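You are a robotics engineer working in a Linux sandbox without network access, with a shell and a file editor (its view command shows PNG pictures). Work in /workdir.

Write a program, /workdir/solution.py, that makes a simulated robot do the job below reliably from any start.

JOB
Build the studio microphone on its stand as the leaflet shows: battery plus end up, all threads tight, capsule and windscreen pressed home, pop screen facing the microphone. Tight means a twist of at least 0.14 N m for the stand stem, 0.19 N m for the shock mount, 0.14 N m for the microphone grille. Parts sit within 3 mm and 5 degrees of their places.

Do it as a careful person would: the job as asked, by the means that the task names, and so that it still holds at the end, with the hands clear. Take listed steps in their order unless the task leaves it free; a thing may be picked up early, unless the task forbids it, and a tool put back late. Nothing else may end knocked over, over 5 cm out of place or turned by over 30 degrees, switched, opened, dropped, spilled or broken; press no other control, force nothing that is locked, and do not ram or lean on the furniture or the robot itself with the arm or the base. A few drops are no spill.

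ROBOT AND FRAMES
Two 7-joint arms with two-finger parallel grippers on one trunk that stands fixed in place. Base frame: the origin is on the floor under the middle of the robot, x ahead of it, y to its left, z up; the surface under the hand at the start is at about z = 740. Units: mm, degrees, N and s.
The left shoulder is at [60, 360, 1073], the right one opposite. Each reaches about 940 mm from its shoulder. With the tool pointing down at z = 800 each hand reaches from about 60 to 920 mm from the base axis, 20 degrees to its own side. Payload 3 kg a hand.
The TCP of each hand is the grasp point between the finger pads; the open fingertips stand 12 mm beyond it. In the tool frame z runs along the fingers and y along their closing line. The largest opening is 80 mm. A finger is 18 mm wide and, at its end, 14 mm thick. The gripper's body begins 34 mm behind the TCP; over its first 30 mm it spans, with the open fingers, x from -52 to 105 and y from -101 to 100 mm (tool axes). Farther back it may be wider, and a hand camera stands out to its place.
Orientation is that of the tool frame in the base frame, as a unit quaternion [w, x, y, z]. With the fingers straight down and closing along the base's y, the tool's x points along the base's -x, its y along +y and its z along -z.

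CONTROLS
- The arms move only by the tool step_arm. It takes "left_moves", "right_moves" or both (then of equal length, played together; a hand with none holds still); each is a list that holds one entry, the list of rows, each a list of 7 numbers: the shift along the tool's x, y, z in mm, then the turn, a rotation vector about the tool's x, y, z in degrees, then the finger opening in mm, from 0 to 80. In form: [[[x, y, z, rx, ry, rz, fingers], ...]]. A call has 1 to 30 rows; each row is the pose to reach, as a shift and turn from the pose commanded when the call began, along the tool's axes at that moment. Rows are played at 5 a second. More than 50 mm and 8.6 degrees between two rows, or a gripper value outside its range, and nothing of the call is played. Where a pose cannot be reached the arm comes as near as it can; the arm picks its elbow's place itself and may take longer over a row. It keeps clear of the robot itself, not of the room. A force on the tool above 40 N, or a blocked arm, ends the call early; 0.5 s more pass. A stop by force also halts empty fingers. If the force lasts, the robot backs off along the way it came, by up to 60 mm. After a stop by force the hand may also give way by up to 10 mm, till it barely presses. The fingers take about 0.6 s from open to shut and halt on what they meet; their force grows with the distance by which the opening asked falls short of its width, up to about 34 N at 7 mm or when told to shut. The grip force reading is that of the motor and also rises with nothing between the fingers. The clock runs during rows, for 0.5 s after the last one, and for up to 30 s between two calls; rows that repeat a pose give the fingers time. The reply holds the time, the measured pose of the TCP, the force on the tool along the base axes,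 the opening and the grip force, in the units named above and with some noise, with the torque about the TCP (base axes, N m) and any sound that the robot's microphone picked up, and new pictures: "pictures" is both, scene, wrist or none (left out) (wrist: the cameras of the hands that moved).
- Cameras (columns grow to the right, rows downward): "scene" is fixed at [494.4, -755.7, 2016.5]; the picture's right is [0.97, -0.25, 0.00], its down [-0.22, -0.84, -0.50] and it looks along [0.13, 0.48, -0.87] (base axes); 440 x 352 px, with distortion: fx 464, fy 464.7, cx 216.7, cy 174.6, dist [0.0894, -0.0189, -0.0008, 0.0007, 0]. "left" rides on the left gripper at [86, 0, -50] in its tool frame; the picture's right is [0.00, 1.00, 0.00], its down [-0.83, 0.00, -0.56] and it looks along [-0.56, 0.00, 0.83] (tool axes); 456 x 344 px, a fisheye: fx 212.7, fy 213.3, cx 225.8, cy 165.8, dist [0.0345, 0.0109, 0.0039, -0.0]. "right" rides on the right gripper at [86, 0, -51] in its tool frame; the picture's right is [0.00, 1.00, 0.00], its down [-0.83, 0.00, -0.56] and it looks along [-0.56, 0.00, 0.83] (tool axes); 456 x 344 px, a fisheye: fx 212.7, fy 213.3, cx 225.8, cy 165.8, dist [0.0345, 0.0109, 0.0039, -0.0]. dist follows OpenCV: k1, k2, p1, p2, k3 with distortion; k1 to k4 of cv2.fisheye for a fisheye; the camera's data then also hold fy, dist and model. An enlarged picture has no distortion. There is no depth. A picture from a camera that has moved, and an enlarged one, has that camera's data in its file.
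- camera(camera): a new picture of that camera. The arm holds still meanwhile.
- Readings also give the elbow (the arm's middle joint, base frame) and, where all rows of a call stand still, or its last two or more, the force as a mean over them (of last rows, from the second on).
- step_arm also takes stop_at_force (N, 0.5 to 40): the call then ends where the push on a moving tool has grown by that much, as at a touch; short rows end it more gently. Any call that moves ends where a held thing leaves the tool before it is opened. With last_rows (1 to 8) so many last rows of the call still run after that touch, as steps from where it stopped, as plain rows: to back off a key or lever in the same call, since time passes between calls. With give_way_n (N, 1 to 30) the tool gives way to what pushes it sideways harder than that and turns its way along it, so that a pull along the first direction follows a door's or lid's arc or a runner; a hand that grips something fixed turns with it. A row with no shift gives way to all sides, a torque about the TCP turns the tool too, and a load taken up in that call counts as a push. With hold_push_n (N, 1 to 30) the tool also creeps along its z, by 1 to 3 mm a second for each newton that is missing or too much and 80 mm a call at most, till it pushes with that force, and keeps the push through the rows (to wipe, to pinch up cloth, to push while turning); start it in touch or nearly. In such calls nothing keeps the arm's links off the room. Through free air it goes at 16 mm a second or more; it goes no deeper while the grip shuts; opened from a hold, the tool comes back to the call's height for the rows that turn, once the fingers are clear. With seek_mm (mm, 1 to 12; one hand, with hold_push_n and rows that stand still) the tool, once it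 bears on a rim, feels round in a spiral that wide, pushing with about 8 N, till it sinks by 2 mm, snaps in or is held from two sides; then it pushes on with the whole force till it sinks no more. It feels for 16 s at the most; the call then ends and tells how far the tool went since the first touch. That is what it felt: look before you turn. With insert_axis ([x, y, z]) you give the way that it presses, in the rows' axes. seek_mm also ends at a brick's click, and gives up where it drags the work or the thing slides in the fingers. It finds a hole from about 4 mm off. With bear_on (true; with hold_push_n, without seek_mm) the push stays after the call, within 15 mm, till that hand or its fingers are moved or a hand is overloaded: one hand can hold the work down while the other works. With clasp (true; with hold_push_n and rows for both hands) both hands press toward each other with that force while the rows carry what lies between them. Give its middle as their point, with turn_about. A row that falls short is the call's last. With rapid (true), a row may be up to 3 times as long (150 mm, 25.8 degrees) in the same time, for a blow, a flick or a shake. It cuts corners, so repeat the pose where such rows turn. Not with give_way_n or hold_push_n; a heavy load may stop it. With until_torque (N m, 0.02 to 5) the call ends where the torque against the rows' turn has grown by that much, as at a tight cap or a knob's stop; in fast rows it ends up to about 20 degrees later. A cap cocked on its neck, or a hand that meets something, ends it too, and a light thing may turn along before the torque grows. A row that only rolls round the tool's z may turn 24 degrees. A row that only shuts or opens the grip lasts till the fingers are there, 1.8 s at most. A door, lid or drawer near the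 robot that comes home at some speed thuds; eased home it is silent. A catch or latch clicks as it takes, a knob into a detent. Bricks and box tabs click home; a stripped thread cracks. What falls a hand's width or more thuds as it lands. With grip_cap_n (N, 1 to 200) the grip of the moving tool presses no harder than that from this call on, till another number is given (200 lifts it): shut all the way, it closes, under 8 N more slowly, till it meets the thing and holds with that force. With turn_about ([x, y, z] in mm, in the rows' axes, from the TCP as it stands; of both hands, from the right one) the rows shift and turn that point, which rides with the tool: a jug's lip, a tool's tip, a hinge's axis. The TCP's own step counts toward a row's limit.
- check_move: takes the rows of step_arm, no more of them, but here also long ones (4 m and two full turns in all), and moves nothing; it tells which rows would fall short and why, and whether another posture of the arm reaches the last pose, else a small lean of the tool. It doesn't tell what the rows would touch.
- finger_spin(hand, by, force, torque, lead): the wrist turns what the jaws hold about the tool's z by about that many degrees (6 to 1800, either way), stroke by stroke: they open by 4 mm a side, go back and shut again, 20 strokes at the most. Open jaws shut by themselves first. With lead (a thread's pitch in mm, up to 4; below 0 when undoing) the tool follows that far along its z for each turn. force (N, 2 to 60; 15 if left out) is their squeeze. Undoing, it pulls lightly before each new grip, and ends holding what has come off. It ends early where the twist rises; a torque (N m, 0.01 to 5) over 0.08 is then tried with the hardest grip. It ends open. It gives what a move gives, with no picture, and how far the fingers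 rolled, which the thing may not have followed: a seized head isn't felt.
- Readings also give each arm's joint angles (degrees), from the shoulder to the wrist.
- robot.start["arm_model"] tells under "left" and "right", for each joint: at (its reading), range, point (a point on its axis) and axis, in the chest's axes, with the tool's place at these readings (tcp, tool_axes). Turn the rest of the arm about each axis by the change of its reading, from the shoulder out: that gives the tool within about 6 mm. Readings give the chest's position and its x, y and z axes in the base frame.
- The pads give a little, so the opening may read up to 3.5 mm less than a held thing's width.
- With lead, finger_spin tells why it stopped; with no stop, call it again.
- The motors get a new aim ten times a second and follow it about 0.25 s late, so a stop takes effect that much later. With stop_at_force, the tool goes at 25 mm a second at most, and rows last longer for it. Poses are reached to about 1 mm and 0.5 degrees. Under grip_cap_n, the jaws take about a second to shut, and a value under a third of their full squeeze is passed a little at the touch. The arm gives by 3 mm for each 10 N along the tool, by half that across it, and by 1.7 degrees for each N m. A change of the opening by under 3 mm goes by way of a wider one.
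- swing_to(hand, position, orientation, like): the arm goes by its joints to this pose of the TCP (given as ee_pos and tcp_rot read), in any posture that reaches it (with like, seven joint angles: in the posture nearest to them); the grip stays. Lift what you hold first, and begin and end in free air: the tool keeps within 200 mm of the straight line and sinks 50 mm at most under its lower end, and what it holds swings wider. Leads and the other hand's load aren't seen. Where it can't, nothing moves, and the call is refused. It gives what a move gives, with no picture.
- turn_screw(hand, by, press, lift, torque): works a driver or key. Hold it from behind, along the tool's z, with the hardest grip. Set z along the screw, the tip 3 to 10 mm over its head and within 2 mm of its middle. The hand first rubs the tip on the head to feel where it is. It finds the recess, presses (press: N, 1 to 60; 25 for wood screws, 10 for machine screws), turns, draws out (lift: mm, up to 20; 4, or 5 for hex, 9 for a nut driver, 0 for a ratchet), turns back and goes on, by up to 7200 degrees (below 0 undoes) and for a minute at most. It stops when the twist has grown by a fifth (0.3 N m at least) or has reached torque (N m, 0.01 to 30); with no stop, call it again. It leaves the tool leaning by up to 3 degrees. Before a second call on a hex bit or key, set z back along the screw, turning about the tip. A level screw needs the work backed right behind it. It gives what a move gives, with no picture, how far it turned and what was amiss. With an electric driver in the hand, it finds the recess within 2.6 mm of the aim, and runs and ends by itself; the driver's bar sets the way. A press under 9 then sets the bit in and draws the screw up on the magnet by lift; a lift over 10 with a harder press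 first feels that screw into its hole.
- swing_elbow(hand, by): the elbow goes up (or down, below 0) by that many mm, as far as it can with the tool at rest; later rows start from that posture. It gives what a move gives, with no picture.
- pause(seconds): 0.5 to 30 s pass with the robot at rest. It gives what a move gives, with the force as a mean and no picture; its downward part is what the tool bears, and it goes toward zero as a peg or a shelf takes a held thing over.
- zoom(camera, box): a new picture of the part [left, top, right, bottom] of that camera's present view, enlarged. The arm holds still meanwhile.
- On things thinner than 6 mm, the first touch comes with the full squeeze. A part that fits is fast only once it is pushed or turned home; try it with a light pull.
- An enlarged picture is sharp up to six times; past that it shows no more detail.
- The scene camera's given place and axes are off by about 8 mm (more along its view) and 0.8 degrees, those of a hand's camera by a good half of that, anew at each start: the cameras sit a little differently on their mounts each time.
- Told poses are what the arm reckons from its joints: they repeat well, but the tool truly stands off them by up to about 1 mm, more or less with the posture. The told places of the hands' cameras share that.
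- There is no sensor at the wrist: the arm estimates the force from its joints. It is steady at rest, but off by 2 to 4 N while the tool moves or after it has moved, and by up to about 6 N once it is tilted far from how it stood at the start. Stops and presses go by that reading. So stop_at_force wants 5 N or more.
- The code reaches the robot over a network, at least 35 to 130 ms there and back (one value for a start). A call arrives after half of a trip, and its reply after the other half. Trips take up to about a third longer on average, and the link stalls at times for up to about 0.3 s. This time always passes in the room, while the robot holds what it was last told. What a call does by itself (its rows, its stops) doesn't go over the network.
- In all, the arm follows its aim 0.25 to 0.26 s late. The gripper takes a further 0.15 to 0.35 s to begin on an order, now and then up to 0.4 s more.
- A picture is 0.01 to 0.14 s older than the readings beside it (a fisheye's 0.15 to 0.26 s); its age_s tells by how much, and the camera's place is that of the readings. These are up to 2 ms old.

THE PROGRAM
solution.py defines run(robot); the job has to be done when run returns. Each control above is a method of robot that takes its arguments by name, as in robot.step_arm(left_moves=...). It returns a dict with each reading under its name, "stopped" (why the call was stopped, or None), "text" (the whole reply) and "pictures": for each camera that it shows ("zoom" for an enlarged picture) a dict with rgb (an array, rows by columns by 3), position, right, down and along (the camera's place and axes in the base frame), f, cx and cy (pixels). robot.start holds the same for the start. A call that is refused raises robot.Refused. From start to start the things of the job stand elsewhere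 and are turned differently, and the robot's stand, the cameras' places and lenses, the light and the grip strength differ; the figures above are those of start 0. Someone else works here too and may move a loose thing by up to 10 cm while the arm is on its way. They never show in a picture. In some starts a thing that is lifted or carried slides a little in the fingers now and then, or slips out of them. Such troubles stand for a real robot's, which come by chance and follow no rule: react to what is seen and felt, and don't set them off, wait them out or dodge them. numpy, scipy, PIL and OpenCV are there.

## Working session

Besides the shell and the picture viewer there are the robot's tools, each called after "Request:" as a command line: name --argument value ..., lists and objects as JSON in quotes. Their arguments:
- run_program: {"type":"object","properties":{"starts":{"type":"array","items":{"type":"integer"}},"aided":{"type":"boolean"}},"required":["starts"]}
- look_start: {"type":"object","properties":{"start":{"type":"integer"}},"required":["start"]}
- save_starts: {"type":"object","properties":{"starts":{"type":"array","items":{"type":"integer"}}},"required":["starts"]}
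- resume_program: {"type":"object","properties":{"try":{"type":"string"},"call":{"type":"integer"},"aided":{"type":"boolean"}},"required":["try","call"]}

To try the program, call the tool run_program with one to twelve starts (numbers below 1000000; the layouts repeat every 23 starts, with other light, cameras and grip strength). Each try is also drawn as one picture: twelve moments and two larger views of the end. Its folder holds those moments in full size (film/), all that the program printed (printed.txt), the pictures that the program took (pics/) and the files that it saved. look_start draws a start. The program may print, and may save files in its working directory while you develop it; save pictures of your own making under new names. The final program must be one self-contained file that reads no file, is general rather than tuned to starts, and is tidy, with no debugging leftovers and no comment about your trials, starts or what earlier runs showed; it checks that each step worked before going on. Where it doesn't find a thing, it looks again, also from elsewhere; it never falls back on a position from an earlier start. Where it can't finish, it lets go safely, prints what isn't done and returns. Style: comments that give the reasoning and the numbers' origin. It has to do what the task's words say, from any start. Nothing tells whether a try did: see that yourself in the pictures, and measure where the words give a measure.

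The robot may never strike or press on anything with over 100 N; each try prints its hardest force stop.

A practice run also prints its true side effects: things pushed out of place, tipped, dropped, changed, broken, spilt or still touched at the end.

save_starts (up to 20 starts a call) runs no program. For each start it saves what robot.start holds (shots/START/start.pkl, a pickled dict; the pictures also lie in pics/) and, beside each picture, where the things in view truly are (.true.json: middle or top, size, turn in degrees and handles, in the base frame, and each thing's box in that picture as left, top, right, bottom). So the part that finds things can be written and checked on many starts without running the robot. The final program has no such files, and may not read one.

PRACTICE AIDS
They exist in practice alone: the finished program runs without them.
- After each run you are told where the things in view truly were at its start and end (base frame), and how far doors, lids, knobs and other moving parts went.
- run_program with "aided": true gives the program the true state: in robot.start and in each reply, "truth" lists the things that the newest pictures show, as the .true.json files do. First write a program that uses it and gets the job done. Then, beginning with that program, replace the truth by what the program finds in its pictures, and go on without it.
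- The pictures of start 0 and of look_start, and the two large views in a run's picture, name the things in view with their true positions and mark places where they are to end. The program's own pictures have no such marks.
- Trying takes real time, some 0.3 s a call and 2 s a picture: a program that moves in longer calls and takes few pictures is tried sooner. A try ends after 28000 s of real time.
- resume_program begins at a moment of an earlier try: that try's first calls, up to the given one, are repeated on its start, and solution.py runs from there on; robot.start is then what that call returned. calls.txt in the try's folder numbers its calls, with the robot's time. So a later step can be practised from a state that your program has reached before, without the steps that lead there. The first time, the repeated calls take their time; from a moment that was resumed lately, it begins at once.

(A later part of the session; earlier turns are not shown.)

```bash
cd /workdir && cat src/b_vision.py src/c_hand.py
```

```text
# ---------------------------------------------------------------- measuring in pictures

def sample(image, pixels, how=cv2.INTER_LINEAR):
    """The image's values at an array of pixels; zero outside."""
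    flat = pixels.reshape(-1, 2).astype(np.float32)
    rows = np.resize(flat, (len(flat) // 1024 + 1, 1024, 2))
    values = cv2.remap(image, rows, None, how).reshape(rows.size // 2, -1)
    return values[:len(flat)].reshape(*pixels.shape[:-1], image.shape[2])


class View:
    """An enlarged picture of a hand's camera, with that camera's corrected place."""

    def __init__(self, picture, hand, grippers):
        self.hand, self.grippers, self.rgb = hand, grippers, picture["rgb"]
        self.f, self.centre = picture["f"], np.array([picture["cx"], picture["cy"]])
        self.told_eye = np.array(picture["position"], float)
        self.told_axes = np.array([picture[k] for k in ("right", "down", "along")]).T
        self.shift = np.zeros(3)        # by how much this arm's reckoning is off here
        self.image = cv2.GaussianBlur(self.rgb.astype(np.float32), (0, 0), 0.8)
        self.tints = cv2.transform(np.log(self.image + 8),
                                   np.array([[1 / 3] * 3, [1, 0, -1], [-0.5, 1, -0.5]]))
        self.fields = {}

    @property
    def eye(self):
        return self.told_eye + self.told_axes @ self.hand.mount[:3] + self.shift

    @property
    def axes(self):
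        return self.told_axes @ rot(self.hand.mount[3:])

    def pixels(self, points):
        q = (points - self.eye) @ self.axes
        return q[..., :2] / np.maximum(q[..., 2:], 1.0) * self.f + self.centre

    def inside(self, pixels):
        return ((pixels > 4) & (pixels < np.array(self.rgb.shape[1::-1]) - 5)).all(-1)

    def shows(self, points):
        return self.inside(self.pixels(points))

    def scale(self, point):
        """Pixels per mm at this point."""
        return self.f / max((point - self.eye) @ self.axes[:, 2], 1.0)

    def tint_match(self, points, tint):
        """How well the mean colour over each set of points fits the tint: 0 to 1.

        Brightness counts little, since it changes with shadow and shine."""
        miss = sample(self.tints, self.pixels(points)).mean(-2) - self.hand.table_tint - tint
        allowed = [0.45, 0.16, 0.09] + np.array([0, 0.25, 0.15]) * length(tint[1:])
        return np.exp(-0.5 * ((miss / allowed) ** 2).sum(-1))

    def edge_strength(self, pixels, across, blur):
        """How well the picture has edges at these pixels that lie square to `across`: -1 to 1.

        Gradients count by their doubled angle, so it doesn't matter which side is darker,
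        and they saturate at a few grey levels, so a faint outline counts like a strong one.
        """
        blur = max(0.5, round(2 * blur) / 2)
        if blur not in self.fields:
            gx, gy = (cv2.Sobel(self.image, -1, *d) / 8 for d in ((1, 0), (0, 1)))
            power = (gx * gx + gy * gy).sum(2)
            field = np.dstack([(gx * gx - gy * gy).sum(2), 2 * (gx * gy).sum(2)])
            field /= (power + 6 + 3 * np.median(power))[..., None]
            self.fields[blur] = cv2.GaussianBlur(field, (0, 0), blur)
        field = sample(self.fields[blur], pixels)
        nx, ny = across[..., 0], across[..., 1]
        return field[..., 0] * (nx * nx - ny * ny) + field[..., 1] * 2 * nx * ny

    def normals(self, points, tangents):
        pixels = self.pixels(points)
        along = unit(self.pixels(points + 0.1 * tangents) - pixels)
        return pixels, along[..., ::-1] * [-1, 1]

    def nearest_edges(self, pixels, across, reach):
        """For each pixel: how far along `across` the best edge lies, and its worth, 0 to 1."""
        steps = np.arange(-reach - 1, reach + 1.1, 0.5)
        line = pixels[:, None] + across[:, None] * steps[:, None]
        aside = 1.5 * across[:, None, ::-1] * [-1, 1]
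        profile = sum(sample(self.image, line + k * aside, cv2.INTER_CUBIC) for k in (-1, 0, 1)) / 3
        slope, steps = length(profile[:, 2:] - profile[:, :-2]), steps[2:-2]
        left, middle, right = slope[:, :-2], slope[:, 1:-1], slope[:, 2:]
        merit = middle * np.exp(-(steps / reach) ** 2) * ((middle > left) & (middle >= right))
        best = np.arange(len(pixels)), merit.argmax(1)
        left, middle, right = left[best], middle[best], right[best]
        bend = np.minimum(left + right - 2 * middle, -1e-6)
        offset = steps[best[1]] + 0.25 * np.clip((left - right) / bend, -1, 1)
        return offset, np.where(merit[best] > 0, middle ** 2 / (middle ** 2 + 40), 0)

    def visible_edges(self, things, others):
        """The things' edges that are in the picture and behind nothing else: points, tangents,
        and how surely they show."""
        found = []
        for thing in things:
            points, tangents, rim = thing.edges(self.eye)
            keep = self.shows(points)
            for other in [*others, *self.grippers]:
                if other is not thing and other.pos is not None and keep.any():
                    keep[keep] = ~other.hides(points[keep], self.eye)
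            found.append(np.c_[points, tangents, 0.3 + 0.7 * rim][keep])
        found = np.vstack(found)
        return found[:, :3], found[:, 3:6], found[:, 6]


class Slack:
    """How far things that move as one may be from where they are thought to be: standard
    deviations of a shift along, and a turn about, three axes through a pivot."""

    def __init__(self, things, shift, turn=(0, 0, 0), axes=np.eye(3), pivot=None):
        self.things, self.axes = things, axes
        self.sigma = np.maximum(np.array([*shift, *turn], float), 1e-3)
        self.pivot = things[0].pos.copy() if pivot is None else pivot
        self.poses = [(thing.pos.copy(), thing.axes.copy()) for thing in things]
        self.change = np.zeros(6)

    def motion(self, changes):
        """The rigid motions of these changes, as turns and offsets."""
        turns = Rotation.from_rotvec(changes[..., 3:] @ self.axes.T, degrees=True).as_matrix()
        return turns, self.pivot + changes[..., :3] @ self.axes.T - turns @ self.pivot

    def apply(self, change):
        self.change = change
        turn, offset = self.motion(change)
        for thing, (pos, axes) in zip(self.things, self.poses):
            thing.put(turn @ pos + offset, turn @ axes)

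    def undo(self):
        self.apply(np.zeros(6))


def sweep(views, slack, others):
    """Tries a grid of poses over 2.5 deviations, then finer ones round the best, and moves the
    things to where most of their edges lie on edges of the pictures."""
    slack.undo()
    edges = [view.visible_edges(slack.things, others) for view in views]
    # A turn counts by how far it moves the farthest point.
    local = (np.vstack([thing.skin() for thing in slack.things]) - slack.pivot) @ slack.axes
    lever = [np.radians(np.hypot(local[:, i - 1], local[:, i - 2]).max()) for i in range(3)]
    mm_per_unit = np.array([1, 1, 1, *lever])
    span, step = 2.5 * slack.sigma * mm_per_unit, 0.4
    while True:
        while np.prod(2 * (span // step) + 1) > 4000:
            step *= 1.1
        lines = [np.arange(-(s // step), s // step + 1) * step for s in span]
        changes = slack.change + grid(*lines) / mm_per_unit
        turns, offsets = slack.motion(changes)
        turns, score = turns.swapaxes(1, 2), np.full(len(changes), 1e-3)
        for view, (points, tangents, sure) in zip(views, edges):
            if len(points):
                pixels, across = view.normals(thin(points, 150) @ turns + offsets[:, None],
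                                              thin(tangents, 150) @ turns)
                blur = 0.5 * step * view.scale(points.mean(0))
                score += view.edge_strength(pixels, across, blur) @ thin(sure, 150)
        slack.apply(changes[np.argmax(score * np.exp(-0.02 * ((changes / slack.sigma) ** 2).sum(1)))])
        if step < 0.6:
            return
        span, step = np.minimum(span, 1.1 * step), step / 2.5


def settle(views, slacks, others, view_slack=None, calibrate=None, reaches=(1.2, 0.7, 0.4, 0.3)):
    """Least-squares fit of things' edges to the pictures' edges, searched ever more narrowly
    (`reaches`, in mm). `view_slack` lets each view shift, since the arms' reckoning is off by
    up to 1 mm; `calibrate` is a hand whose camera's mounting is fitted as well.

    Returns, for each slack, its support: the share of visible edges that the pictures bear out.
    """
    view_slack = view_slack or [0.0] * len(views)
    # The task gives the mounting's error as some 4 mm and 0.5 degrees.
    sigma = np.concatenate([s.sigma for s in slacks] + [[max(v, 1e-3)] * 3 for v in view_slack]
                           + [[4, 4, 4, 0.5, 0.5, 0.5]])
    origin = np.concatenate([np.zeros(6 * len(slacks)), *(v.shift for v in views), np.zeros(6)])
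    origin, first_view = origin * (not calibrate), 6 * len(slacks)
    for reach in reaches:
        rows, misses, worths, shares = [], [], [], []
        for (i, slack), (j, view) in itertools.product(enumerate(slacks), enumerate(views)):
            points, tangents, sure = view.visible_edges(slack.things, others)
            if not len(points):
                continue
            pixels, across = view.normals(points, tangents)
            scale = view.scale(points.mean(0))
            miss, worth = view.nearest_edges(pixels, across, max(2.0, round(reach * scale)))
            # How each miss changes as its point moves, and so with each unknown.
            g = np.stack([((view.pixels(points + 0.01 * e) - pixels) * across).sum(1) / 0.01
                          for e in np.eye(3)], 1)
            row = np.zeros((len(points), len(sigma)))
            pivot = slack.pivot + slack.axes @ slack.change[:3]
            row[:, 6 * i:6 * i + 6] = np.c_[g @ slack.axes,
                                            np.radians(np.cross(points - pivot, g)) @ slack.axes]
            row[:, first_view + 3 * j:first_view + 3 * j + 3] = -g
            if view.hand is calibrate:
                row[:, -6:] = -np.c_[g @ view.axes,
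                                     np.radians(np.cross(points - view.eye, g)) @ view.axes]
            # Misses are counted in units of their expected size: half a pixel of blur, and
            # 0.1 mm for the facets that the round parts really have.
            noise = np.hypot(0.5, 0.1 * scale)
            rows.append(row / noise)
            misses.append(miss / noise)
            worths.append(worth)
            shares.append(np.outer(sure, np.arange(len(slacks)) == i))
        if not rows:
            return np.zeros(len(slacks))
        rows, misses, worths, shares = map(np.concatenate, (rows, misses, worths, shares))
        state = np.concatenate([s.change for s in slacks] + [v.shift for v in views]
                               + [calibrate.mount if calibrate else np.zeros(6)])
        step = np.zeros(len(sigma))
        for width in np.geomspace(max(1.5, 5 * reach), 1.5, 5):
            # Neighbouring points err alike, so eight of them count as one.
            weight = worths / (1 + ((misses - rows @ step) / width) ** 2) ** 2 / 8
            step = np.linalg.solve(rows.T @ (rows * weight[:, None]) + np.diag(sigma ** -2.0),
                                   rows.T @ (weight * misses) - (state - origin) / sigma ** 2)
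        state += step
        for i, slack in enumerate(slacks):
            slack.apply(state[6 * i:6 * i + 6])
        for j, view in enumerate(views):
            view.shift = state[first_view + 3 * j:first_view + 3 * j + 3]
        if calibrate:
            calibrate.mount = state[-6:]
    borne_out = np.minimum(1, 2 * worths) * (np.abs(misses - rows @ step) < 2)
    return borne_out @ shares / np.maximum(shares.sum(0), 15)


def register(view, things, others, doubt=3.0):
    """Shifts a view so that it agrees with where the things are known to be."""
    slack = Slack(things, (doubt, doubt, doubt / 2))
    sweep([view], slack, others)
    view.shift = view.shift - slack.change[:3]
    slack.undo()


def resting_slack(thing, shift, turn):
    """The slack of a thing at rest. One that lies may be propped up on something."""
    if 3 < thing.lean < 177:
        return Slack([thing], (shift, shift, 1.5), (0, 3, turn), rot(thing.yaw * UP), thing.middle)
    return Slack([thing], (shift, shift, 0.4), (0, 0, turn if thing.period else 0))


def confirm(views, thing, others, shift=2.0, turn=2.0):
    """Fits a resting thing near where it is thought to be, in the three views that have it
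    nearest their middle. Returns the support, lessened where the colour is wrong."""
    views = sorted((view for view in views if view.shows(thing.middle)),
                   key=lambda view: length(view.pixels(thing.middle) - view.centre))[:3]
    if not views:
        return 0.0
    slack = resting_slack(thing, shift, turn)
    sweep(views[:1], slack, others)
    for view in views[1:]:
        register(view, [thing], others, 1.5)
    support, = settle(views, [slack], others, [0.0] + [1.0] * (len(views) - 1))
    colour = max(view.tint_match(thin(thing.skin(), 60), thing.tint) for view in views)
    if thing.name == "battery":
        # Its ends differ little in outline, but the plus end is silver and the rest green.
        ends = np.array([[thing.point(end + k) for k in range(5)] for end in (5, 41)])
        minus, plus = sum(sample(view.tints, view.pixels(ends))[..., 2].sum(1) for view in views)
        support *= minus > plus
    for view in views:
        view.shift = np.zeros(3)
    return support * min(1.0, 0.5 + colour)


def search(views, thing, others, spots, lean):
    """Tries the thing on all spots and in all directions, resting at this lean: first by its
    colour, then by its outline. Returns the likeliest pose as (support, pos, axes)."""
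    offset, tipped = thing.rest(lean)
    turn = 7.5 if thing.size > 60 else 12
    seen = [view.shows(spots + (offset + tipped[:, 2] * thing.height / 2) * UP) for view in views]

    # The outline hardly changes within a tile of 90 mm, or within some 10 degrees of view.
    @functools.cache
    def outline(direction):
        thing.put(np.zeros(3), np.eye(3))
        return [thin(a, 90) for a in thing.edges(400 * unit(np.array(direction) + 1e-3))[:2]]

    tiles, found = (spots[:, :2] // 90) @ [1000, 1], []
    for yaw in np.arange(0, 360 if lean % 180 else thing.period or 1, turn):
        axes, feet = rot(yaw * UP) @ tipped, spots + rot(yaw * UP) @ offset
        colour = np.zeros((len(views), len(spots)))
        for view, shown, match in zip(views, seen, colour):
            match[shown] = view.tint_match(feet[shown, None] + thin(thing.own_skin, 24) @ axes.T,
                                           thing.tint)
        likely = colour.max(0) > 0.4
        for tile in np.unique(tiles[likely]):
            these = likely & (tiles == tile)
            middle, score = feet[these].mean(0), np.zeros((len(views) + 1, these.sum()))
            for i in np.flatnonzero(colour[:, these].max(1) > 0.2):
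                view = views[i]
                direction = tuple(np.round(6 * unit((view.eye - middle) @ axes)))
                points, tangents = (a @ axes.T for a in outline(direction))
                strength = view.edge_strength(view.pixels(points + feet[these, None]),
                                              view.normals(points + middle, tangents)[1],
                                              max(1.5, thing.size / 30) * view.scale(middle))
                score[i] = strength.mean(1) * colour[i, these] ** 0.3
            score = np.sort(score, 0)[-2:].sum(0)
            found.append((score.max(), feet[these][score.argmax()], axes))
    found.sort(key=lambda f: -f[0])
    fits = [(0.0, None, np.eye(3))]
    for score, pos, axes in found[:8]:
        if score < 0.6 * found[0][0] and max(fit[0] for fit in fits) > 0.6:
            break
        thing.put(pos, axes)
        support = confirm(views, thing, others, max(2.0, thing.size / 25), turn / 3)
        # Two things can't be in the same place.
        core = thin(thing.skin(), 200)
        if all((other.distance(core) < -2.5).mean() < 0.05 for other in others
               if other is not thing and other.pos is not None):
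            fits.append((support, thing.pos, thing.axes))
    thing.pos = None
    return max(fits, key=lambda f: f[0])


# ---------------------------------------------------------------- the hands

CAMERA_AT = np.array([86.0, 0.0, -50.0])    # in the tool frame, from the task
CAMERA_PITCH = 56.0                         # it looks this far below level with the tool upright
# From the robot's arm model: the links, the way from the TCP back to the wrist's last bend,
# and that bend's offset from the tool's axis.
UPPER_ARM, FOREARM, TOOL_LENGTH, WRIST_OFFSET = 326.6, 392.8, 207.0, 88.0


def attitude(yaw, tilt):
    """Tool axes with the closing line level: the camera looks along the bearing `yaw`, and the
    fingers lean that way by `tilt` from straight down (below 0 they lean back at the camera)."""
    return rot(yaw * UP) @ rot([0, -tilt, 0]) * [-1, 1, -1]


def backed(pose, back, up=0.0):
    """The pose drawn back along the fingers, and raised."""
    return pose + [*(up * UP - back * attitude(*pose[3:])[:, 2]), 0, 0]


class Hand:
    """One arm. A pose is five numbers: the TCP's x, y, z, then yaw and tilt."""

    def __init__(self, robot, side):
        self.robot, self.side = robot, side
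        self.outward = 1 if side == "left" else -1
        self.shoulder = np.add(robot.start["chest position"],
                               robot.start["arm_model"][side]["point"][0])
        self.mount = np.zeros(6)        # correction of the camera's told place and axes
        self.table_tint = self.held = self.other = self.rest_joints = None
        self.troubles = []              # poses that it failed to get to
        self.snapped = False            # whether a part was heard to snap home
        self.read(robot.start)
        self.grip = min(self.width, 80.0)
        start = robot.start["pictures"][side]
        self.lens = start["f"], np.array([start["cx"], start["cy"]]), start["dist"][0]
        self.picture_size = np.array(start["rgb"].shape[1::-1])
        self.camera_axes = self.axes.T @ np.array([start[k] for k in ("right", "down", "along")]).T

    def pose_of(self, pos, axes):
        """The pose with these axes, or many at once. Its yaw is the one within the range of the
        last joint, which goes 209 degrees inward from the arm's own direction and 119 outward."""
        yaw, middle = bearing(axes[..., 1]) - 90, bearing(pos - self.shoulder) - 45 * self.outward
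        tilt = np.degrees(np.arctan2(dot(axes[..., 2], level(yaw)), -axes[..., 2, 2]))
        return np.array([*pos.T, middle + wrap(yaw - middle), tilt]).T

    def posture(self, poses):
        """The arm with its elbow up at each of these poses: how awkward that is (inf: out of
        reach), where its wrist and elbow are, and how far the wrist is bent."""
        tcp, yaw, tilt = poses[:, :3], poses[:, 3], np.radians(poses[:, 4:])
        x = -np.cos(tilt) * level(yaw) - np.sin(tilt) * UP
        z = np.sin(tilt) * level(yaw) - np.cos(tilt) * UP
        flange, elbow = tcp - TOOL_LENGTH * z, self.shoulder + 200 * UP
        for _ in range(3):
            offset = unit(elbow - flange - dot(elbow - flange, z)[:, None] * z)
            wrist = flange + WRIST_OFFSET * offset
            span, way = length(wrist - self.shoulder), unit(wrist - self.shoulder)
            along = np.minimum((span ** 2 + UPPER_ARM ** 2 - FOREARM ** 2) / (2 * span), UPPER_ARM)
            elbow = (self.shoulder + along[:, None] * way
                     + np.sqrt(UPPER_ARM ** 2 - along ** 2)[:, None] * unit(UP - way[:, 2:] * way))
        bend = np.degrees(np.arctan2(dot(elbow - wrist, offset), dot(wrist - elbow, z)))
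        turn = (yaw - bearing(tcp - self.shoulder)) * self.outward
        roll = np.degrees(np.arctan2(dot(np.cross(x, offset), z), dot(x, offset))) * self.outward
        roll = turn + wrap(roll - turn)
        cost = (np.abs(poses[:, 4]) / 2 + np.abs(roll) / 10
                + np.maximum(span - 705, 0) + np.maximum(30 - bend, 0))
        cost[(span > UPPER_ARM + FOREARM - 2) | (np.abs(roll + 45) > 152) | (bend < 0)] = np.inf
        return cost, wrist, elbow, bend

    def balls(self, pose):
        """Balls that cover the wrist and the forearm, each as x, y, z and radius."""
        _, (wrist,), (elbow,), (bend,) = self.posture(pose[None])
        z = attitude(*pose[3:])[:, 2]
        flange = pose[:3] - TOOL_LENGTH * z
        offset = unit(wrist - flange)
        side, balls = np.cross(offset, z), [(*(pose[:3] - back * z), 52) for back in (165, 245)]
        # The forearm bulges out beside the wrist, on the right with either arm. The robot
        # avoids a straight wrist by rolling it to either side.
        for way, bulge in ((offset, side), (side, -offset), (-side, offset))[:3 if bend < 25 else 1]:
            wrist = flange + WRIST_OFFSET * way
            arm = elbow - wrist
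            balls += [(*wrist, 60), (*(wrist + 80 * bulge), 52), (*(wrist + 80 * bulge + arm / 4), 38),
                      *((*(wrist + share * arm), 65) for share in (0.5, 0.75, 1))]
        return np.array(balls)

    def read(self, reply):
        self.reply = reply
        self.pos = np.array(reply[self.side + "_ee_pos"], float)
        self.axes = Rotation.from_quat(np.roll(reply[self.side + "_tcp_rot"], -1)).as_matrix()
        self.pose = self.pose_of(self.pos, self.axes)
        self.width = reply[self.side + "_width"]
        self.joints = reply[self.side + "_joint angles"]
        self.twist = reply[self.side + "_torque"][2]
        if self.held:
            self.held.put(self.pos + self.axes @ self.held_at, self.axes @ self.held_axes)

    def hold(self, thing):
        """From now on the thing rides with the tool, as it stands now."""
        self.held = thing
        self.held_at = (thing.pos - self.pos) @ self.axes
        self.held_axes = self.axes.T @ thing.axes

    def call(self, control, **arguments):
        reply = getattr(self.robot, control)(**arguments)
        for hand in (self, self.other):
            hand.read(reply)
        self.snapped |= "snap" in reply["text"]
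        if self.held and self.width < self.held_width - 4:
            lost, self.held = self.held, None
            lost.pos, lost.fallen = None, True
            raise Setback(f"the {lost.name} slipped out of the fingers")
        return reply

    def step(self, rows, **options):
        """Plays rows of shifts and turns with the present grip. Returns why it was stopped."""
        rows = [[float(v) for v in (*row, self.grip)] for row in rows]
        return self.call("step_arm", **{self.side + "_moves": [rows]}, **options)["stopped"]

    def rows(self, poses):
        return [(*(pose[:3] - self.pos) @ self.axes, *rotvec(self.axes.T @ attitude(*pose[3:])))
                for pose in poses]

    def move(self, *poses, step=35.0, rest=0, **options):
        """Goes in straight lines through the poses, `step` mm a row, and rests some rows.
        Returns why it was stopped."""
        path = [self.pose]
        for pose in poses:
            way = pose - path[-1]
            count = max(length(way[:3]) / step, length(way[3:]) / 7.5)
            path += list(np.linspace(path[-1], pose, int(count) + 2)[1:])
        path = path[1:] + path[-1:] * rest
        for first in range(0, len(path), 30):
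            stopped = self.step(self.rows(path[first:first + 30]), **options)
            if stopped:
                return stopped
        return None

    def go(self, *poses, within=1.5, **options):
        """A move through free air, which has to arrive."""
        for path in (poses, poses[-1:]):
            stopped = self.move(*path, rest=1, **options)
            if stopped:
                self.troubles.append(poses[-1])
                raise Setback(f"the {self.side} hand was stopped: {stopped}")
            if length((self.pose - poses[-1]) * [1, 1, 1, 0.7, 0.7]) < within:
                return
        if length(self.pose - poses[-1]) > 2 * within:
            self.troubles.append(poses[-1])
            raise Setback(f"the {self.side} hand falls short of its goal")

    def slide_in(self, pose, way):
        """Brings the open fingers round something, going the last `way` along them, gently."""
        self.go(backed(pose, way), within=6)
        if self.move(pose, step=5, rest=1, stop_at_force=10):
            self.troubles.append(pose)
            raise Setback(f"the {self.side} hand met something")
        if length(self.pose - pose) > 1:
            self.go(pose)

    def roll_to(self, yaw, step, pitch=0.0, **options):
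        """Turns the upright hand about its own axis, following a thread of this pitch.
        Returns why it was stopped."""
        angle = self.pose[3] - yaw
        angles = np.linspace(0, angle, int(abs(angle) / step) + 2)[1:]
        return self.step([(0, 0, a * pitch / 360, 0, 0, a) for a in angles], **options)

    def straighten(self):
        """At the rest pose: takes the elbow back to where it first was there. It drifts aside
        in strongly tilted moves, and `posture` would no longer hold."""
        self.rest_joints = self.rest_joints or self.joints
        if np.abs(np.subtract(self.joints, self.rest_joints)).max() > 10:
            self.call("swing_to", hand=self.side, position=self.reply[self.side + "_ee_pos"],
                      orientation=self.reply[self.side + "_tcp_rot"], like=self.rest_joints)

    def fingers(self, opening, **options):
        self.grip = float(np.clip(opening, 0, 80))
        self.step([np.zeros(6)], **options)

    def close(self, width, squeeze):
        """Shuts the fingers on something this wide; the pads give by up to 3.5 mm."""
        self.fingers(0, grip_cap_n=squeeze)
        self.held_width = self.width
        if not width - 4.5 < self.width < width + 3:
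            raise Setback(f"the fingers shut to {self.width} mm, not {width}")

    def gripper(self):
        thing = Thing("gripper", gripper_shapes(round(self.width)))
        thing.put(self.pos, self.axes)
        return thing

    def zoom(self, point, radius):
        """An enlarged picture of what lies within `radius` of the point."""
        f, centre, k1 = self.lens
        q = ((point - self.pos) @ self.axes - CAMERA_AT) @ self.camera_axes
        angle = np.arctan2(length(q[:2]), q[2])
        middle = centre + f * angle * (1 + k1 * angle ** 2) * unit(q[:2])
        # Six times is all the detail that there is; past 130 pixels the corners stretch badly.
        half = np.clip(f * np.arctan(radius / length(q)), self.picture_size[0] / 12, 130)
        middle = np.clip(middle, half, self.picture_size - half)
        box = [float(v) for v in (*(middle - half), *(middle + half))]
        picture = self.robot.zoom(camera=self.side, box=box)["pictures"]["zoom"]
        return View(picture, self, [self.gripper(), self.other.gripper()])
```

```bash
cd /workdir && cat src/d_plan.py dev/full.py dev/common.py dev/drops.py
```

```text
# ---------------------------------------------------------------- planning

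APPROACH = 50.0         # a hand comes and leaves along its fingers for this far
HOVER = 20.0            # a part is first measured this far over its place
# A hold in the part's own frame, with the fingers' opening on the way there.
Grasp = namedtuple("Grasp", "cost width opening tcp axes")
# A hand's pose for a hold. It uses the part's symmetry `turn`, and stays `lift` too high.
Stance = namedtuple("Stance", "cost pose turn lift", defaults=(None, 0, 0))
Plan = namedtuple("Plan", "cost hand grasp pick place")


@functools.cache
def grasps(part, upright):
    """Every way to hold the part with enough of it between the pads and none at the palm.
    One that isn't upright may also be taken anywhere along its length, and from below."""
    found, tilts = [], (0, 10, 18, 26, 34, 42, 48, 56, 65, 90)
    tilts += () if upright else (78, 105, 115, 125, 135, 145, 160, 180)

    def consider(cost, width, tcp, axes):
        local, shapes = (part.own_skin - tcp) @ axes, gripper_shapes(round(width) + 2)
        room = np.array([shape.distance(local).min() for shape in shapes])
        if room[:6].min() > 3 and room[6:].min() > 0:
            found.extend(Grasp(cost + extra, width, round(width) + gap, tcp, axes)
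                         for gap, extra in ((14, 0), (8, 12)))

    for grip in part.grips:
        facing, heights = rot(grip.phase * UP), dict(zip(grip.heights, (0, 2, 4)))
        if grip.band and not upright:
            count = min(5, int(np.ptp(grip.band) / 10))
            heights = dict.fromkeys(np.linspace(grip.band[0] + 5, grip.band[1] - 5, count), 8) | heights
        for height, tilt, side, aside in itertools.product(heights, tilts, (1, -1), (0, 5, 9, 11.5)):
            axes = facing @ attitude(0, side * tilt)
            tcp = height * UP - grip.back * axes[:, 2] - side * aside * facing[:, 0]
            overlap = 0 if aside else 18
            if grip.band:
                # The pads are 18 mm square and reach 12 mm beyond the TCP.
                axis = (np.arange(*grip.band)[:, None] * UP - tcp) @ axes
                overlap = (np.abs(axis[:, ::2] - [0, 3]) < 9).all(1).sum()
            if overlap >= 6 and (tilt % 180 or side > 0) and (30 < tilt < 150 or aside <= 5):
                consider(aside + max(0, 14 - overlap) / 2 + heights[height], grip.width, tcp, axes)
    if not upright and not part.period and 25 < part.height < 60:
        # A short round part that lies can also be taken by its ends, over the axis to find a rim.
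        for side in (90, -90):
            consider(25, part.height, np.array([-max(7, 0.6 * part.radius), 0, part.height / 2]),
                     rot([side, 0, 0]) @ attitude(0, 90))
    return found


@functools.cache
def symmetries(period):
    turns = np.arange(0, 360, period or 5)
    return turns, np.array([rot(turn * UP) for turn in turns])


@functools.cache
def gripper_points(opening):
    return np.vstack([shape.skin(40) for shape in gripper_shapes(opening)])


def over_table(heights, tools, opening):
    """How far hands at these heights and with these axes stay over the table, less a margin."""
    points = gripper_points(opening)
    return heights - TABLE + (tools[..., 2, :] @ points.T - np.where(points[:, 2] > -30, 1, 5)).min(-1)


class Planner:
    """Chooses hands, holds and ways that keep clear of everything."""

    def __init__(self, hands, things, parts):
        self.hands, self.things, self.parts = hands, things, parts
        self.area, self.walls = None, []

    def fence_in(self):
        """What stands beside the kit is not known, so the hands keep within 90 mm of the kit's
        own area, unless they are 160 mm over the table."""
        spread = np.vstack([thing.skin()[:, :2] for thing in self.things
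                            if thing.pos is not None and thing.tint])
        self.area = low, high = spread.min(0), spread.max(0)
        self.walls = [Block((low[0], high[1] + 90, 0), (1300, 1200, TABLE + 160)),
                      Block((low[0], -1200, 0), (1300, low[1] - 90, TABLE + 160))]

    def obstacles(self, *but):
        return np.vstack([thing.skin() for thing in self.things
                          if thing not in but and thing.pos is not None])

    def room(self, hand, pose, opening, obstacles):
        """How far the arm at this pose stays from everything, less a margin: 1.5 mm for the
        fingers, whose place is measured, 5 mm for the hand's body, 10 for the arm."""
        axes, balls = attitude(*pose[3:]), hand.balls(pose)
        outline = gripper_points(opening) @ axes.T + pose[:3]
        room = min(over_table(pose[2], axes, opening), (balls[:, 2] - balls[:, 3]).min() - 10 - TABLE)
        if room < 0:
            return room
        room = 40.0
        for wall in self.walls:
            # A wall is only a guess, so it is given a wide berth where that is possible.
            room = min(room, wall.distance(outline).min() / 4,
                       (wall.distance(balls[:, :3]) - balls[:, 3]).min() / 4)
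        local = obstacles[cdist([pose[:3] + axes @ [25, 0, -70]], obstacles)[0] < 170]
        local = (local - pose[:3]) @ axes
        local = local[(np.abs(local - [25, 0, -100]) < [105, 130, 140]).all(1)]
        for shape, margin in zip(gripper_shapes(opening), [5] * 6 + [1.5] * 4):
            room = min(room, shape.distance(local).min(initial=50) - margin)
        return min(room, (cdist(balls[:, :3], obstacles[::7]).min(1) - balls[:, 3]).min() - 10)

    def risk(self, hand, pose, grasp, mate, obstacles):
        """The cost of being close to things at a hold, coming open and leaving shut, or the
        other way round: inf where the arm would touch. Being close to the mate costs nothing."""
        least, shut = np.inf, round(grasp.width)
        for back, up, opening in ((0, 0, grasp.opening), (0, 0, shut), (25, 0, grasp.opening),
                                  (APPROACH, 0, grasp.opening), (0, 25, shut), (0, 60, shut),
                                  (APPROACH, 50, grasp.opening), (0, 110, shut)):
            least = min(least, self.room(hand, backed(pose, back, up), opening, obstacles))
            if least < 0 or self.room(hand, backed(pose, back, up), opening, mate) < 0:
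                return np.inf
        return 25 / (1 + least / 4)

    @staticmethod
    def watch_pose(hand, point):
        """Where a hand looks at a point of the stand from its own side, clear of the other
        hand and 270 mm over the table."""
        yaw, eye_height = -50 * hand.outward, max(point[2] + 130, TABLE + 300)
        tilt = CAMERA_PITCH - 10 - np.degrees(np.arctan2(eye_height - point[2], 380))
        eye = np.array([*(point - 380 * level(yaw))[:2], eye_height])
        return np.array([*(eye - attitude(yaw, tilt) @ CAMERA_AT), yaw, tilt])

    @staticmethod
    def peering_pose(hand, point):
        """Where a hand has its camera straight over a point of the stand."""
        ways = np.array([attitude(yaw, 0) for yaw in range(0, 360, 15)])
        poses = hand.pose_of(point + 140 * UP - ways @ CAMERA_AT, ways)
        return poses[hand.posture(poses)[0].argmin()]

    @staticmethod
    def viewpoints(hand, spot):
        """Three upright poses from which the camera sees a spot on the table from nearby and
        from different sides. Upright, the tool reaches some 780 mm from the shoulder."""
        poses, inward = [], bearing(hand.shoulder - spot)
        for side in (75, 0, -90):
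            way = (spot + 90 * level(inward + side * hand.outward) - hand.shoulder) * [1, 1, 0]
            tcp = np.array([*(hand.shoulder + unit(way) * min(length(way), 770))[:2], TABLE + 130])
            poses.append(hand.pose_of(tcp, attitude(bearing(spot - tcp), 0)))
        return poses

    def stances(self, hand, part, grasp, pos, axes, final=False):
        """The reachable stances for this hold on the part at this place, cheapest first."""
        turns, turned = symmetries(part.period)
        tools, tcps = axes @ turned @ grasp.axes, pos + axes @ turned @ grasp.tcp
        usable = ((np.abs(tools[:, 2, 1]) < 0.1) & (tools[:, 2, 2] < -0.3)
                  & (over_table(tcps[:, 2], tools, grasp.opening) > 0))
        if not usable.any():
            return []
        turns, poses = turns[usable], hand.pose_of(tcps[usable], tools[usable])
        # The hand also has to reach the pose from which it comes down.
        above = poses + [0, 0, part.mouth + HOVER - part.stop if final else 30, 0, 0]
        costs, wrists, _, _ = hand.posture(np.vstack([poses, above]))
        costs = costs.reshape(2, -1).max(0)
        if final:
            # Two cameras measure best when they look square to each other, and a camera that
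            # is tipped forward sees only the top of what its hand holds.
            watch = self.watch_pose(hand.other, pos)
            costs += 25 * np.abs(level(poses[:, 3]) @ level(watch[3])) + 90 * (poses[:, 4] < -1)
            costs[length(wrists[:len(poses)] - watch[:3]) < 270] = np.inf
        for pose in hand.troubles:
            costs += 40 * (np.abs(poses - pose) < [60, 60, 100, 30, 6]).all(1)
        return [Stance(costs[i], poses[i], turns[i]) for i in np.argsort(costs) if costs[i] < np.inf]

    def safest(self, hand, part, grasp, stances, limit=np.inf, slide=0):
        """The stance that is cheapest with its risk, if under `limit`; else one without a pose."""
        best = Stance(np.inf)
        around = stances and stances[0].cost < limit and (
            part.mate.skin(), self.obstacles(part, part.mate))
        for cost, pose, turn, _ in stances:
            if cost >= min(limit, best.cost):
                break
            for lift in range(0, slide + 1, 2):
                total = cost + lift / 2 + self.risk(hand, backed(pose, 0, lift), grasp, *around)
                if total < min(limit, best.cost):
                    best = Stance(total, backed(pose, 0, lift), turn, lift)
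                if total < np.inf:
                    break
        return best

    def transfer(self, part, pos, axes, limit=np.inf, final=False, picks=None):
        """The cheapest plan under `limit` that takes the part to this place, or None.
        `picks` keeps what is known of the holds on the part, for further calls."""
        options, best, picks = [], None, {} if picks is None else picks
        for (i, grasp), hand in itertools.product(enumerate(grasps(part, part.lean < 5)), self.hands):
            if (i, hand) not in picks:
                picks[i, hand] = self.stances(hand, part, grasp, part.pos, part.axes)
            places = picks[i, hand] and self.stances(hand, part, grasp, pos, axes, final)
            if places:
                options.append((grasp.cost + picks[i, hand][0].cost + places[0].cost,
                                i, hand, grasp, places))
        for least, i, hand, grasp, places in sorted(options, key=lambda option: option[0]):
            if least >= limit:
                break
            pick = self.safest(hand, part, grasp, picks[i, hand], limit - grasp.cost - places[0].cost)
            if pick.pose is not None:
                place = self.safest(hand, part, grasp, places, limit - grasp.cost - pick.cost,
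                                    part.slide if final else 0)
                if place.pose is not None:
                    limit = grasp.cost + pick.cost + place.cost
                    best = Plan(limit, hand, grasp, pick, place)
            elif limit == np.inf:
                picks[i, hand] = []
        return best

    def direct(self, part, limit=np.inf):
        """The plan that takes the part to its place once the earlier parts are in theirs."""
        earlier = [(p, p.pos, p.axes) for p in self.parts[:self.parts.index(part)]]
        for other, _, _ in earlier:
            other.put(*other.place(other.seat))
        plan = self.transfer(part, *part.place(part.stop), limit, final=True)
        for other, pos, axes in earlier:
            other.pos, other.axes = pos, axes
        return plan

    def rests(self, part, leans):
        """Poses of the part at these leans on the table, well away from other things and near
        both arms: a list for each spot, the best spot first."""
        low, high = self.area
        spots = grid(np.arange(560, high[0], 15), np.arange(low[1], high[1], 15), [TABLE])
        free = cKDTree(self.obstacles(part)[:, :2]).query(spots[:, :2])[0]
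        near = np.sort([length((spots - hand.shoulder)[:, :2]) for hand in self.hands], axis=0)
        merit = np.minimum(free, 100) - np.maximum(near[1] - 740, 0) / 4 - np.abs(near[0] - 620) / 8
        merit[free < part.size + 15] = -np.inf
        found = []
        while len(found) < 8 and merit.max() > -np.inf:
            spot = spots[merit.argmax()]
            merit[length(spots - spot) < 70] = -np.inf
            # A lying part is best picked up with its foot away from the arm.
            facings = [rot((bearing(spot - hand.shoulder) + 180) * UP) for hand in self.hands]
            found.append([(spot + facing @ offset, facing @ tipped)
                          for offset, tipped in map(part.rest, leans)
                          for facing in (facings if abs(tipped[2, 2]) < 0.99 else [np.eye(3)])])
        return found

    def detour(self, part, limit):
        """A plan that only moves the part to a spot from where it can be taken better, if both
        moves together cost less than `limit`. Returns it with the part's pose there."""
        now, best, picks = (part.pos, part.axes), None, {}
        if limit < 60 or not self.transfer(part, *now, limit, picks=picks):
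            return None
        for rests in self.rests(part, [lean for lean in part.leans if lean < 100 and lean != 43]):
            for rest in rests:
                first = self.transfer(part, *rest, limit - 30, picks=picks)
                if first:
                    part.put(*rest)
                    second = self.direct(part, limit - first.cost)
                    part.put(*now)
                    if second:
                        limit, best = first.cost + second.cost, (first, rest)
            if best and limit < 250:
                break
        if best or limit < np.inf or part.lean < 100:
            return best
        # Close to the table a hand can't turn a part by 90 degrees. One that is upside down is
        # let go at a slant, to fall on its side, or else first moved to where that can be done.
        for lean in (105, 120, part.lean):
            for rest in itertools.chain(*self.rests(part, [lean])):
                if first := self.transfer(part, *rest, picks=picks):
                    return first, rest
        return None

    def in_the_way(self, part):
        """The loose part nearby without which this one could be taken, or None."""
        later = [other for other in self.parts[self.parts.index(part) + 1:]
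                 if other.pos is not None and length(other.pos - part.pos) < 200]
        for other in sorted(later, key=lambda other: length(other.pos - part.pos)):
            was, other.pos = other.pos, None
            free = self.direct(part) or self.detour(part, np.inf)
            other.pos = was
            if free and self.detour(other, np.inf):
                return other
        return None

    def skyline(self, but, berth):
        """How high things reach over each square of 10 mm, the loose ones `berth` squares wider."""
        tops = np.full((140, 240), TABLE, np.float32)
        for points, wider in [*((thing.skin(), berth if thing.tint else 3) for thing in self.things
                                if thing.pos is not None and thing is not but),
                              *((wall.skin(10), 0) for wall in self.walls)]:
            layer = np.zeros_like(tops)
            np.maximum.at(layer, self.squares(points), points[:, 2])
            disc = cv2.getStructuringElement(cv2.MORPH_ELLIPSE, (2 * wider + 3,) * 2)
            tops = np.maximum(tops, cv2.dilate(layer, disc))
        return tops

    @staticmethod
    def squares(points):
        return tuple(np.clip(points[:, :2] // 10 + [0, 120], 0, [139, 239]).astype(int).T)

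    def route(self, hand, goal):
        """Poses that go up, across and down until they are over the goal, 20 mm over everything.

        An empty hand allows for things having been moved by 100 mm, if it can reach that high.
        A load is kept as low as it can be, so that it doesn't fall far if it slips."""
        way = goal - hand.pose
        line = np.linspace(hand.pose, goal, int(max(length(way[:2]) / 30, length(way[3:]) / 7)) + 2)
        points = gripper_points(round(hand.width))
        if hand.held:
            load = thin(hand.held.own_skin, 150) @ hand.held_axes.T + hand.held_at
            points = np.vstack([points, load])
        underside = unit(grid([-1, 0, 1], [-1, 0, 1], [-0.6]))
        arms = [np.vstack([points @ attitude(*pose[3:]).T + pose[:3],
                           *(ball[:3] + ball[3] * underside for ball in hand.balls(pose))])
                for pose in line]
        for berth in (1,) if hand.held else (10, 5, 1):
            tops, path = self.skyline(hand.held, berth), line.copy()
            needed = line[:, 2] + [20 + (tops[self.squares(arm)] - arm[:, 2]).max() for arm in arms]
            if not hand.held:
                needed = np.maximum(needed + berth, line[:, 2])
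            needed = np.r_[max(needed[0], hand.pos[2]), needed, max(needed[-1], goal[2])]
            # One rise and one descent, each a step early or late, since the arm cuts corners.
            path[:, 2] = np.minimum(np.maximum.accumulate(needed)[2:],
                                    np.maximum.accumulate(needed[::-1])[::-1][:-2])
            if (length(hand.posture(path)[1] - hand.shoulder) < UPPER_ARM + FOREARM).all():
                break
        return path

    def stroke(self, hand, part):
        """The longest free turn of an upright hand round the part: its first and last yaw."""
        tcp, obstacles = part.point(part.thread.height), self.obstacles(part)
        opening, best, run = round(part.grips[0].width) + 12, [], []
        for yaw in bearing(tcp - hand.shoulder) + np.arange(96, -97, -6):
            pose = np.array([*tcp, yaw, 0])
            free = hand.posture(pose[None])[0][0] < np.inf and self.room(
                hand, backed(pose, 0, part.seat - part.level), opening, obstacles) > 3
            run = run + [yaw] if free else []
            best = max(best, run, key=len)
        if len(best) < 6:
            raise Setback(f"there is no room to turn the {part.name}")
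        return best[0], best[-1]

    def steadying(self, hand, body):
        """A level pose that takes the body between the name cube and the ring, camera down."""
        obstacles, options = self.obstacles(body), []
        for yaw, short in itertools.product(-hand.outward * np.arange(10, 150, 5), (3, 5, 7)):
            pose = np.array([*(body.point(79.5) - short * level(yaw)), yaw, 90])
            room = min(self.room(hand, backed(pose, back, up), 50, obstacles)
                       for back, up in ((0, 0), (40, 0), (80, 0), (80, 50)))
            if room > 0:
                options.append((hand.posture(pose[None])[0][0] + abs(abs(yaw) - 75) / 3 + 3 * short
                                + 25 / (1 + room / 4), pose))
        cost, pose = min(options, key=lambda option: option[0], default=(np.inf, None))
        if cost == np.inf:
            raise Setback(f"the {hand.side} hand can't hold the body")
        return pose


import sys,os
RESUME=None
PRE=None
_n=[0]; QUIET=[0]; JOB=[None]
def draw(views,things,others,tag):
    ims=[]
    for v in views:
        im=np.ascontiguousarray((255*(v.rgb[...,::-1]/255.)**.7).astype(np.uint8))
        for t,col in zip(things,[(0,255,0),(0,0,255),(255,128,0),(0,255,255),(255,0,255)]*4):
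            if t.pos is None: continue
            for u in v.pixels(v.visible_edges([t],others)[0]): cv2.circle(im,tuple(int(x) for x in np.round(u*8)),6,col,-1,cv2.LINE_AA,3)
        ims.append(cv2.resize(np.ascontiguousarray(im[::-1,::-1]),(456,456)))
    im=np.hstack(ims); cv2.putText(im,tag,(3,30),0,.5,(0,255,255))
    _n[0]+=1; cv2.imwrite('fit_%03d.jpg'%_n[0],im); return 'fit_%03d'%_n[0]
def tr(t):
    q=Count.truth.get(t.name)
    return q and 'true %s z%s yaw %s tilt %s'%(q['centre'],q['foot_top_z'][0],q['yaw'],q['tilt'])
def state(j):
    return dict(n=j.robot.n,T=[(t.pos,t.axes) for t in j.things],H=[dict(mount=h.mount,table_tint=h.table_tint,rest_joints=h.rest_joints,grip=h.grip,pos=h.pos,axes=h.axes,pose=h.pose,width=h.width,held=h.held and h.held.name,held_at=getattr(h,'held_at',None),held_axes=getattr(h,'held_axes',None)) for h in j.hands],stack=[t.name for t in j.stack],surveys=j.surveys,area=j.planner.area,walls=[(w.at,w.half) for w in j.planner.walls])
os.makedirs('v',exist_ok=True)
_zoom=Hand.zoom
def zoom(self,point,radius):
    v=_zoom(self,point,radius); j=JOB[0]; v.n=j.robot.n
    pickle.dump(dict(state(j),side=self.side,png=cv2.imencode('.png',v.rgb)[1],pic=dict(f=v.f,cx=v.centre[0],cy=v.centre[1],position=v.told_eye,right=v.told_axes[:,0],down=v.told_axes[:,1],along=v.told_axes[:,2]),truth=dict(Count.truth)),open('v/%04d.pkl'%v.n,'wb'))
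    return v
Hand.zoom=zoom
_settle=settle
def settle(views,slacks,others,*a,**k):
    s=_settle(views,slacks,others,*a,**k); who=sys._getframe(1).f_code.co_name
    if who=='confirm': who=sys._getframe(2).f_code.co_name
    if who in('align','pick','steady','calibrate'):
        f=draw(views,[t for sl in slacks for t in sl.things],others,who)
        LOG('   #',who,f,s,*[(sl.things[0].name,sl.change) for sl in slacks],'shift',views[-1].shift)
        if who=='align':
            p=slacks[0].things[0]; LOG('   # off',p.pos-p.place(p.mouth)[0],'lean %.1f skew %.1f'%(p.lean,p.skew),'held_at',(p.pos-views[0].hand.pos)@views[0].hand.axes-views[0].hand.held_at,tr(p))
    elif who in('check_unmoved','find_on_mate','find_leaflet'):
        t=slacks[0].things[0]; LOG('   #',who,t.name,s,t.pos,'%.1f'%t.yaw)
    return s
def hook(name,after=None):
    f=getattr(Job,name)
    def g(self,*a):
        LOG('>>',name,*[getattr(x,'name',None) or getattr(x,'side',None) or (x.hand.side+' cost %.0f pick %s place %s lift %d tcp %s op %d'%(x.cost,x.pick.pose,x.place.pose,x.place.lift,x.grasp.tcp,x.grasp.opening) if isinstance(x,Plan) else '') for x in a],'cpu %.0f'%time.process_time(),time.strftime('%H:%M:%S'))
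        r=f(self,*a)
        if after: after(self,r,*a)
        return r
    setattr(Job,name,g)
def after_survey(j,r):
    for t in j.things: LOG('   #',t.name,t.pos,'yaw %.1f lean %.0f'%(t.yaw,t.lean),tr(t))
    LOG('   # mounts',j.hands[0].mount,j.hands[1].mount)
def after_look(j,views,*a): j.last=views
def after_mate(j,r,hands,p): LOG('   # on mate',draw(j.last,[p,p.mate],j.things,'on mate'),p.pos is not None and ('level %.2f (seat %.1f stop %.1f)'%(p.level,p.seat,p.stop),p.pos-p.place(p.level)[0],'skew %.1f'%p.skew),tr(p),'base',j.base.pos,tr(j.base))
def after_shines(j,r,p): v=j.last[0]; LOG('   # shines',r,np.percentile(sample(v.tints,v.pixels(p+4*level(np.arange(0,360,15))))[:,0]-v.hand.table_tint[0],[10,50,90]))
def after_inspect(j,r,p,spot):
    LOG('   # inspect',p.name,r,'spot',spot,*(('middle',p.middle,'lean %.0f yaw %.0f'%(p.lean,p.yaw),draw(LASTV[0],[p],j.things,'inspect')) if r else ()),tr(p))
LASTV=[None]; _search=search
def search(views,thing,others,spots,lean):
    t0=time.process_time(); r=_search(views,thing,others,spots,lean); LASTV[0]=views
    if sys._getframe(1).f_code.co_name!='find' or JOB[0].surveys>1: LOG('   # search',thing.name,len(views),lean,'%.2f'%r[0],r[1],'%.0fs'%(time.process_time()-t0),[v.n for v in views[:1]])
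    return r
hook('inspect',after_inspect); hook('shines',after_shines); hook('survey',after_survey); hook('look_at_stack',after_look); hook('find_on_mate',after_mate)
for n in 'pick fit set_down put_aside withdraw steady screw'.split(): hook(n)
_tighten=Job.tighten
def tighten(hand,part,idle):
    T=[]; st=Hand.step
    def step(s,rows,**k): r=st(s,rows,**k); T.append((s.twist-idle,s.pose[3])); return r
    Hand.step=step
    try: r=_tighten(hand,part,idle)
    finally: Hand.step=st
    T=np.array(T); LOG('   # tighten',part.name,r>part.thread.twist+MARGIN,'idle %.2f'%idle,' '.join('%.2f'%t for t in T[:,0]),'| dyaw',' '.join('%.1f'%t for t in -np.diff(T[:,1]))); return r
Job.tighten=staticmethod(tighten)
_persist=Job.persist
def persist(self,step,*a):
    if step.__name__ in('add','screw') and not self.in_doubt:
        self.hands[0].call('pause',seconds=.5)
        pickle.dump(dict(state(self),start={k:v for k,v in self.robot.start.items()}),open('v/ck_%s_%s.pkl'%(step.__name__,a[0].name.split()[-1]),'wb')); LOG('>> CK',step.__name__,a[0].name,self.robot.n)
    return _persist(self,step,*a)
Job.persist=persist
_print=print
def print(*a,**k):
    _print(*a,**k)
    if 'file' not in k: LOG('!!',*a)
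def restore(j,st):
    N={t.name:t for t in j.things}
    for t,(p,a) in zip(j.things,st['T']): t.pos,t.axes=p,a
    for h,d in zip(j.hands,st['H']):
        for k in('mount','table_tint','rest_joints','grip'): setattr(h,k,d[k])
    j.stack[:]=[N[n] for n in st['stack']]; j.surveys=st['surveys']; j.in_doubt=False
    j.planner.area=st['area']; j.planner.walls=[Block(a-h,a+h) for a,h in st['walls']]
_run=run; _init=Job.__init__
def init(self,robot): _init(self,robot); JOB[0]=self
Job.__init__=init
def run(robot):
    if not RESUME: return _run(Count(robot))
    st=pickle.load(open('/workdir/runs/'+RESUME,'rb')); now=robot.start; robot=Count(robot,st['n']); robot.start=st['start']
    j=Job(robot); restore(j,st)
    for h in j.hands: h.read(now)
    if PRE: PRE(j)
    for p in j.parts:
        if p in j.stack: continue
        j.persist(j.add,p)
        j.stack.append(p); j.restack(); print('in place:',p.name)
    for h in j.hands: j.park(h)

# ---- dev helpers
import pickle, time
TRUE={'stand stem':'stem','shock mount':'shock mount','microphone body':'body','name cube':'name cube','green battery':'battery','orange channel ring':'ring','microphone capsule':'capsule','microphone grille':'grille','red windscreen':'windscreen','square post':'post','pop screen':'pop screen','microphone stand base':'base','microphone parts stand':'parts stand'}
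np.set_printoptions(precision=2,suppress=True,linewidth=200)
def LOG(*a):
    with open('log.txt','a') as o: print(*a,file=o)
class Count:
    truth={}
    def __init__(s,robot,n=0): s._r=robot; s.n=n; s.start=robot.start; s.Refused=robot.Refused; s.take(robot.start)
    def take(s,r):
        for t in r.get('truth') or []: Count.truth[TRUE.get(t['name'],t['name'])]=t
    def __getattr__(s,k):
        f=getattr(s._r,k)
        def g(**kw):
            s.n+=1; r=f(**kw); s.take(r)
            side='right' if 'right_moves' in kw or 'right' in (kw.get('hand'),kw.get('camera')) else 'left'
            ex=[l[:170] for l in r['text'].split('\n') if not l.startswith(('clock','left_','right_','chest','stops so far')) and 'joints allow' not in l]
            if k=='zoom': LOG(s.n,k,side[0])
            elif side+'_ee_pos' in r: LOG(s.n,k[:5],side[0],r['clock'],r[side+'_ee_pos'],'F',r[side+'_force'],'T',r[side+'_torque'][2],'w',r[side+'_width'],[round(j) for j in r[side+'_joint angles']],*ex)
            else: LOG(s.n,k,*ex)
            return r
        return g

# ---- dev: lets parts fall on purpose, to practise the recovery
DROP={}; SHARE=0.7
_step=Hand.step
def step(self,rows,**k):
    p=self.held
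    if p and DROP.get(p.name) and len(rows)>7 and not k:
        n=max(3,int(DROP.pop(p.name)*len(rows))); R=[[float(v) for v in (*r,self.grip if i<n-2 else min(80,self.width+8))] for i,r in enumerate(rows[:n+1])]
        self.held=None; self.call('step_arm',**{self.side+'_moves':[R]}); self.grip=R[-1][-1]; LOG('>> DROP',p.name,'from',p.pos,'at',self.pos)
        p.pos,p.fallen=None,True; raise Setback('the %s was let fall'%p.name)
    return _step(self,rows,**k)
Hand.step=step
def build(self):
    rng=np.random.default_rng(int(abs(self.robot.start['left_ee_pos'][0])*1000))
    for i,p in enumerate(self.parts):
        if rng.random()<(SHARE if i>2 else SHARE*.6): DROP[p.name]=rng.uniform(.2,.75)
    LOG('>> DROPS',DROP); keep=dict(DROP); DROP.clear(); awkward=self.persist(self.take_stock); gone=[]
    for part in self.parts:
        if part.mate in gone: gone.append(part); continue
        awkward=[o for o in awkward if o is not part and not self.persist(self.make_handy,o,np.inf)]
        if part.name in keep: DROP[part.name]=keep[part.name]
        try: self.persist(self.add,part)
        except Setback:
            print('SKIPPED',part.name); gone.append(part); self.under_way=None; self.planner.parts=self.parts=[p for p in self.parts if p is not part]; continue
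        self.stack.append(part); self.restack(); print('in place:',part.name)
    for h in self.hands: self.persist(self.park,h)
Job.build=build; TRIES=4
```

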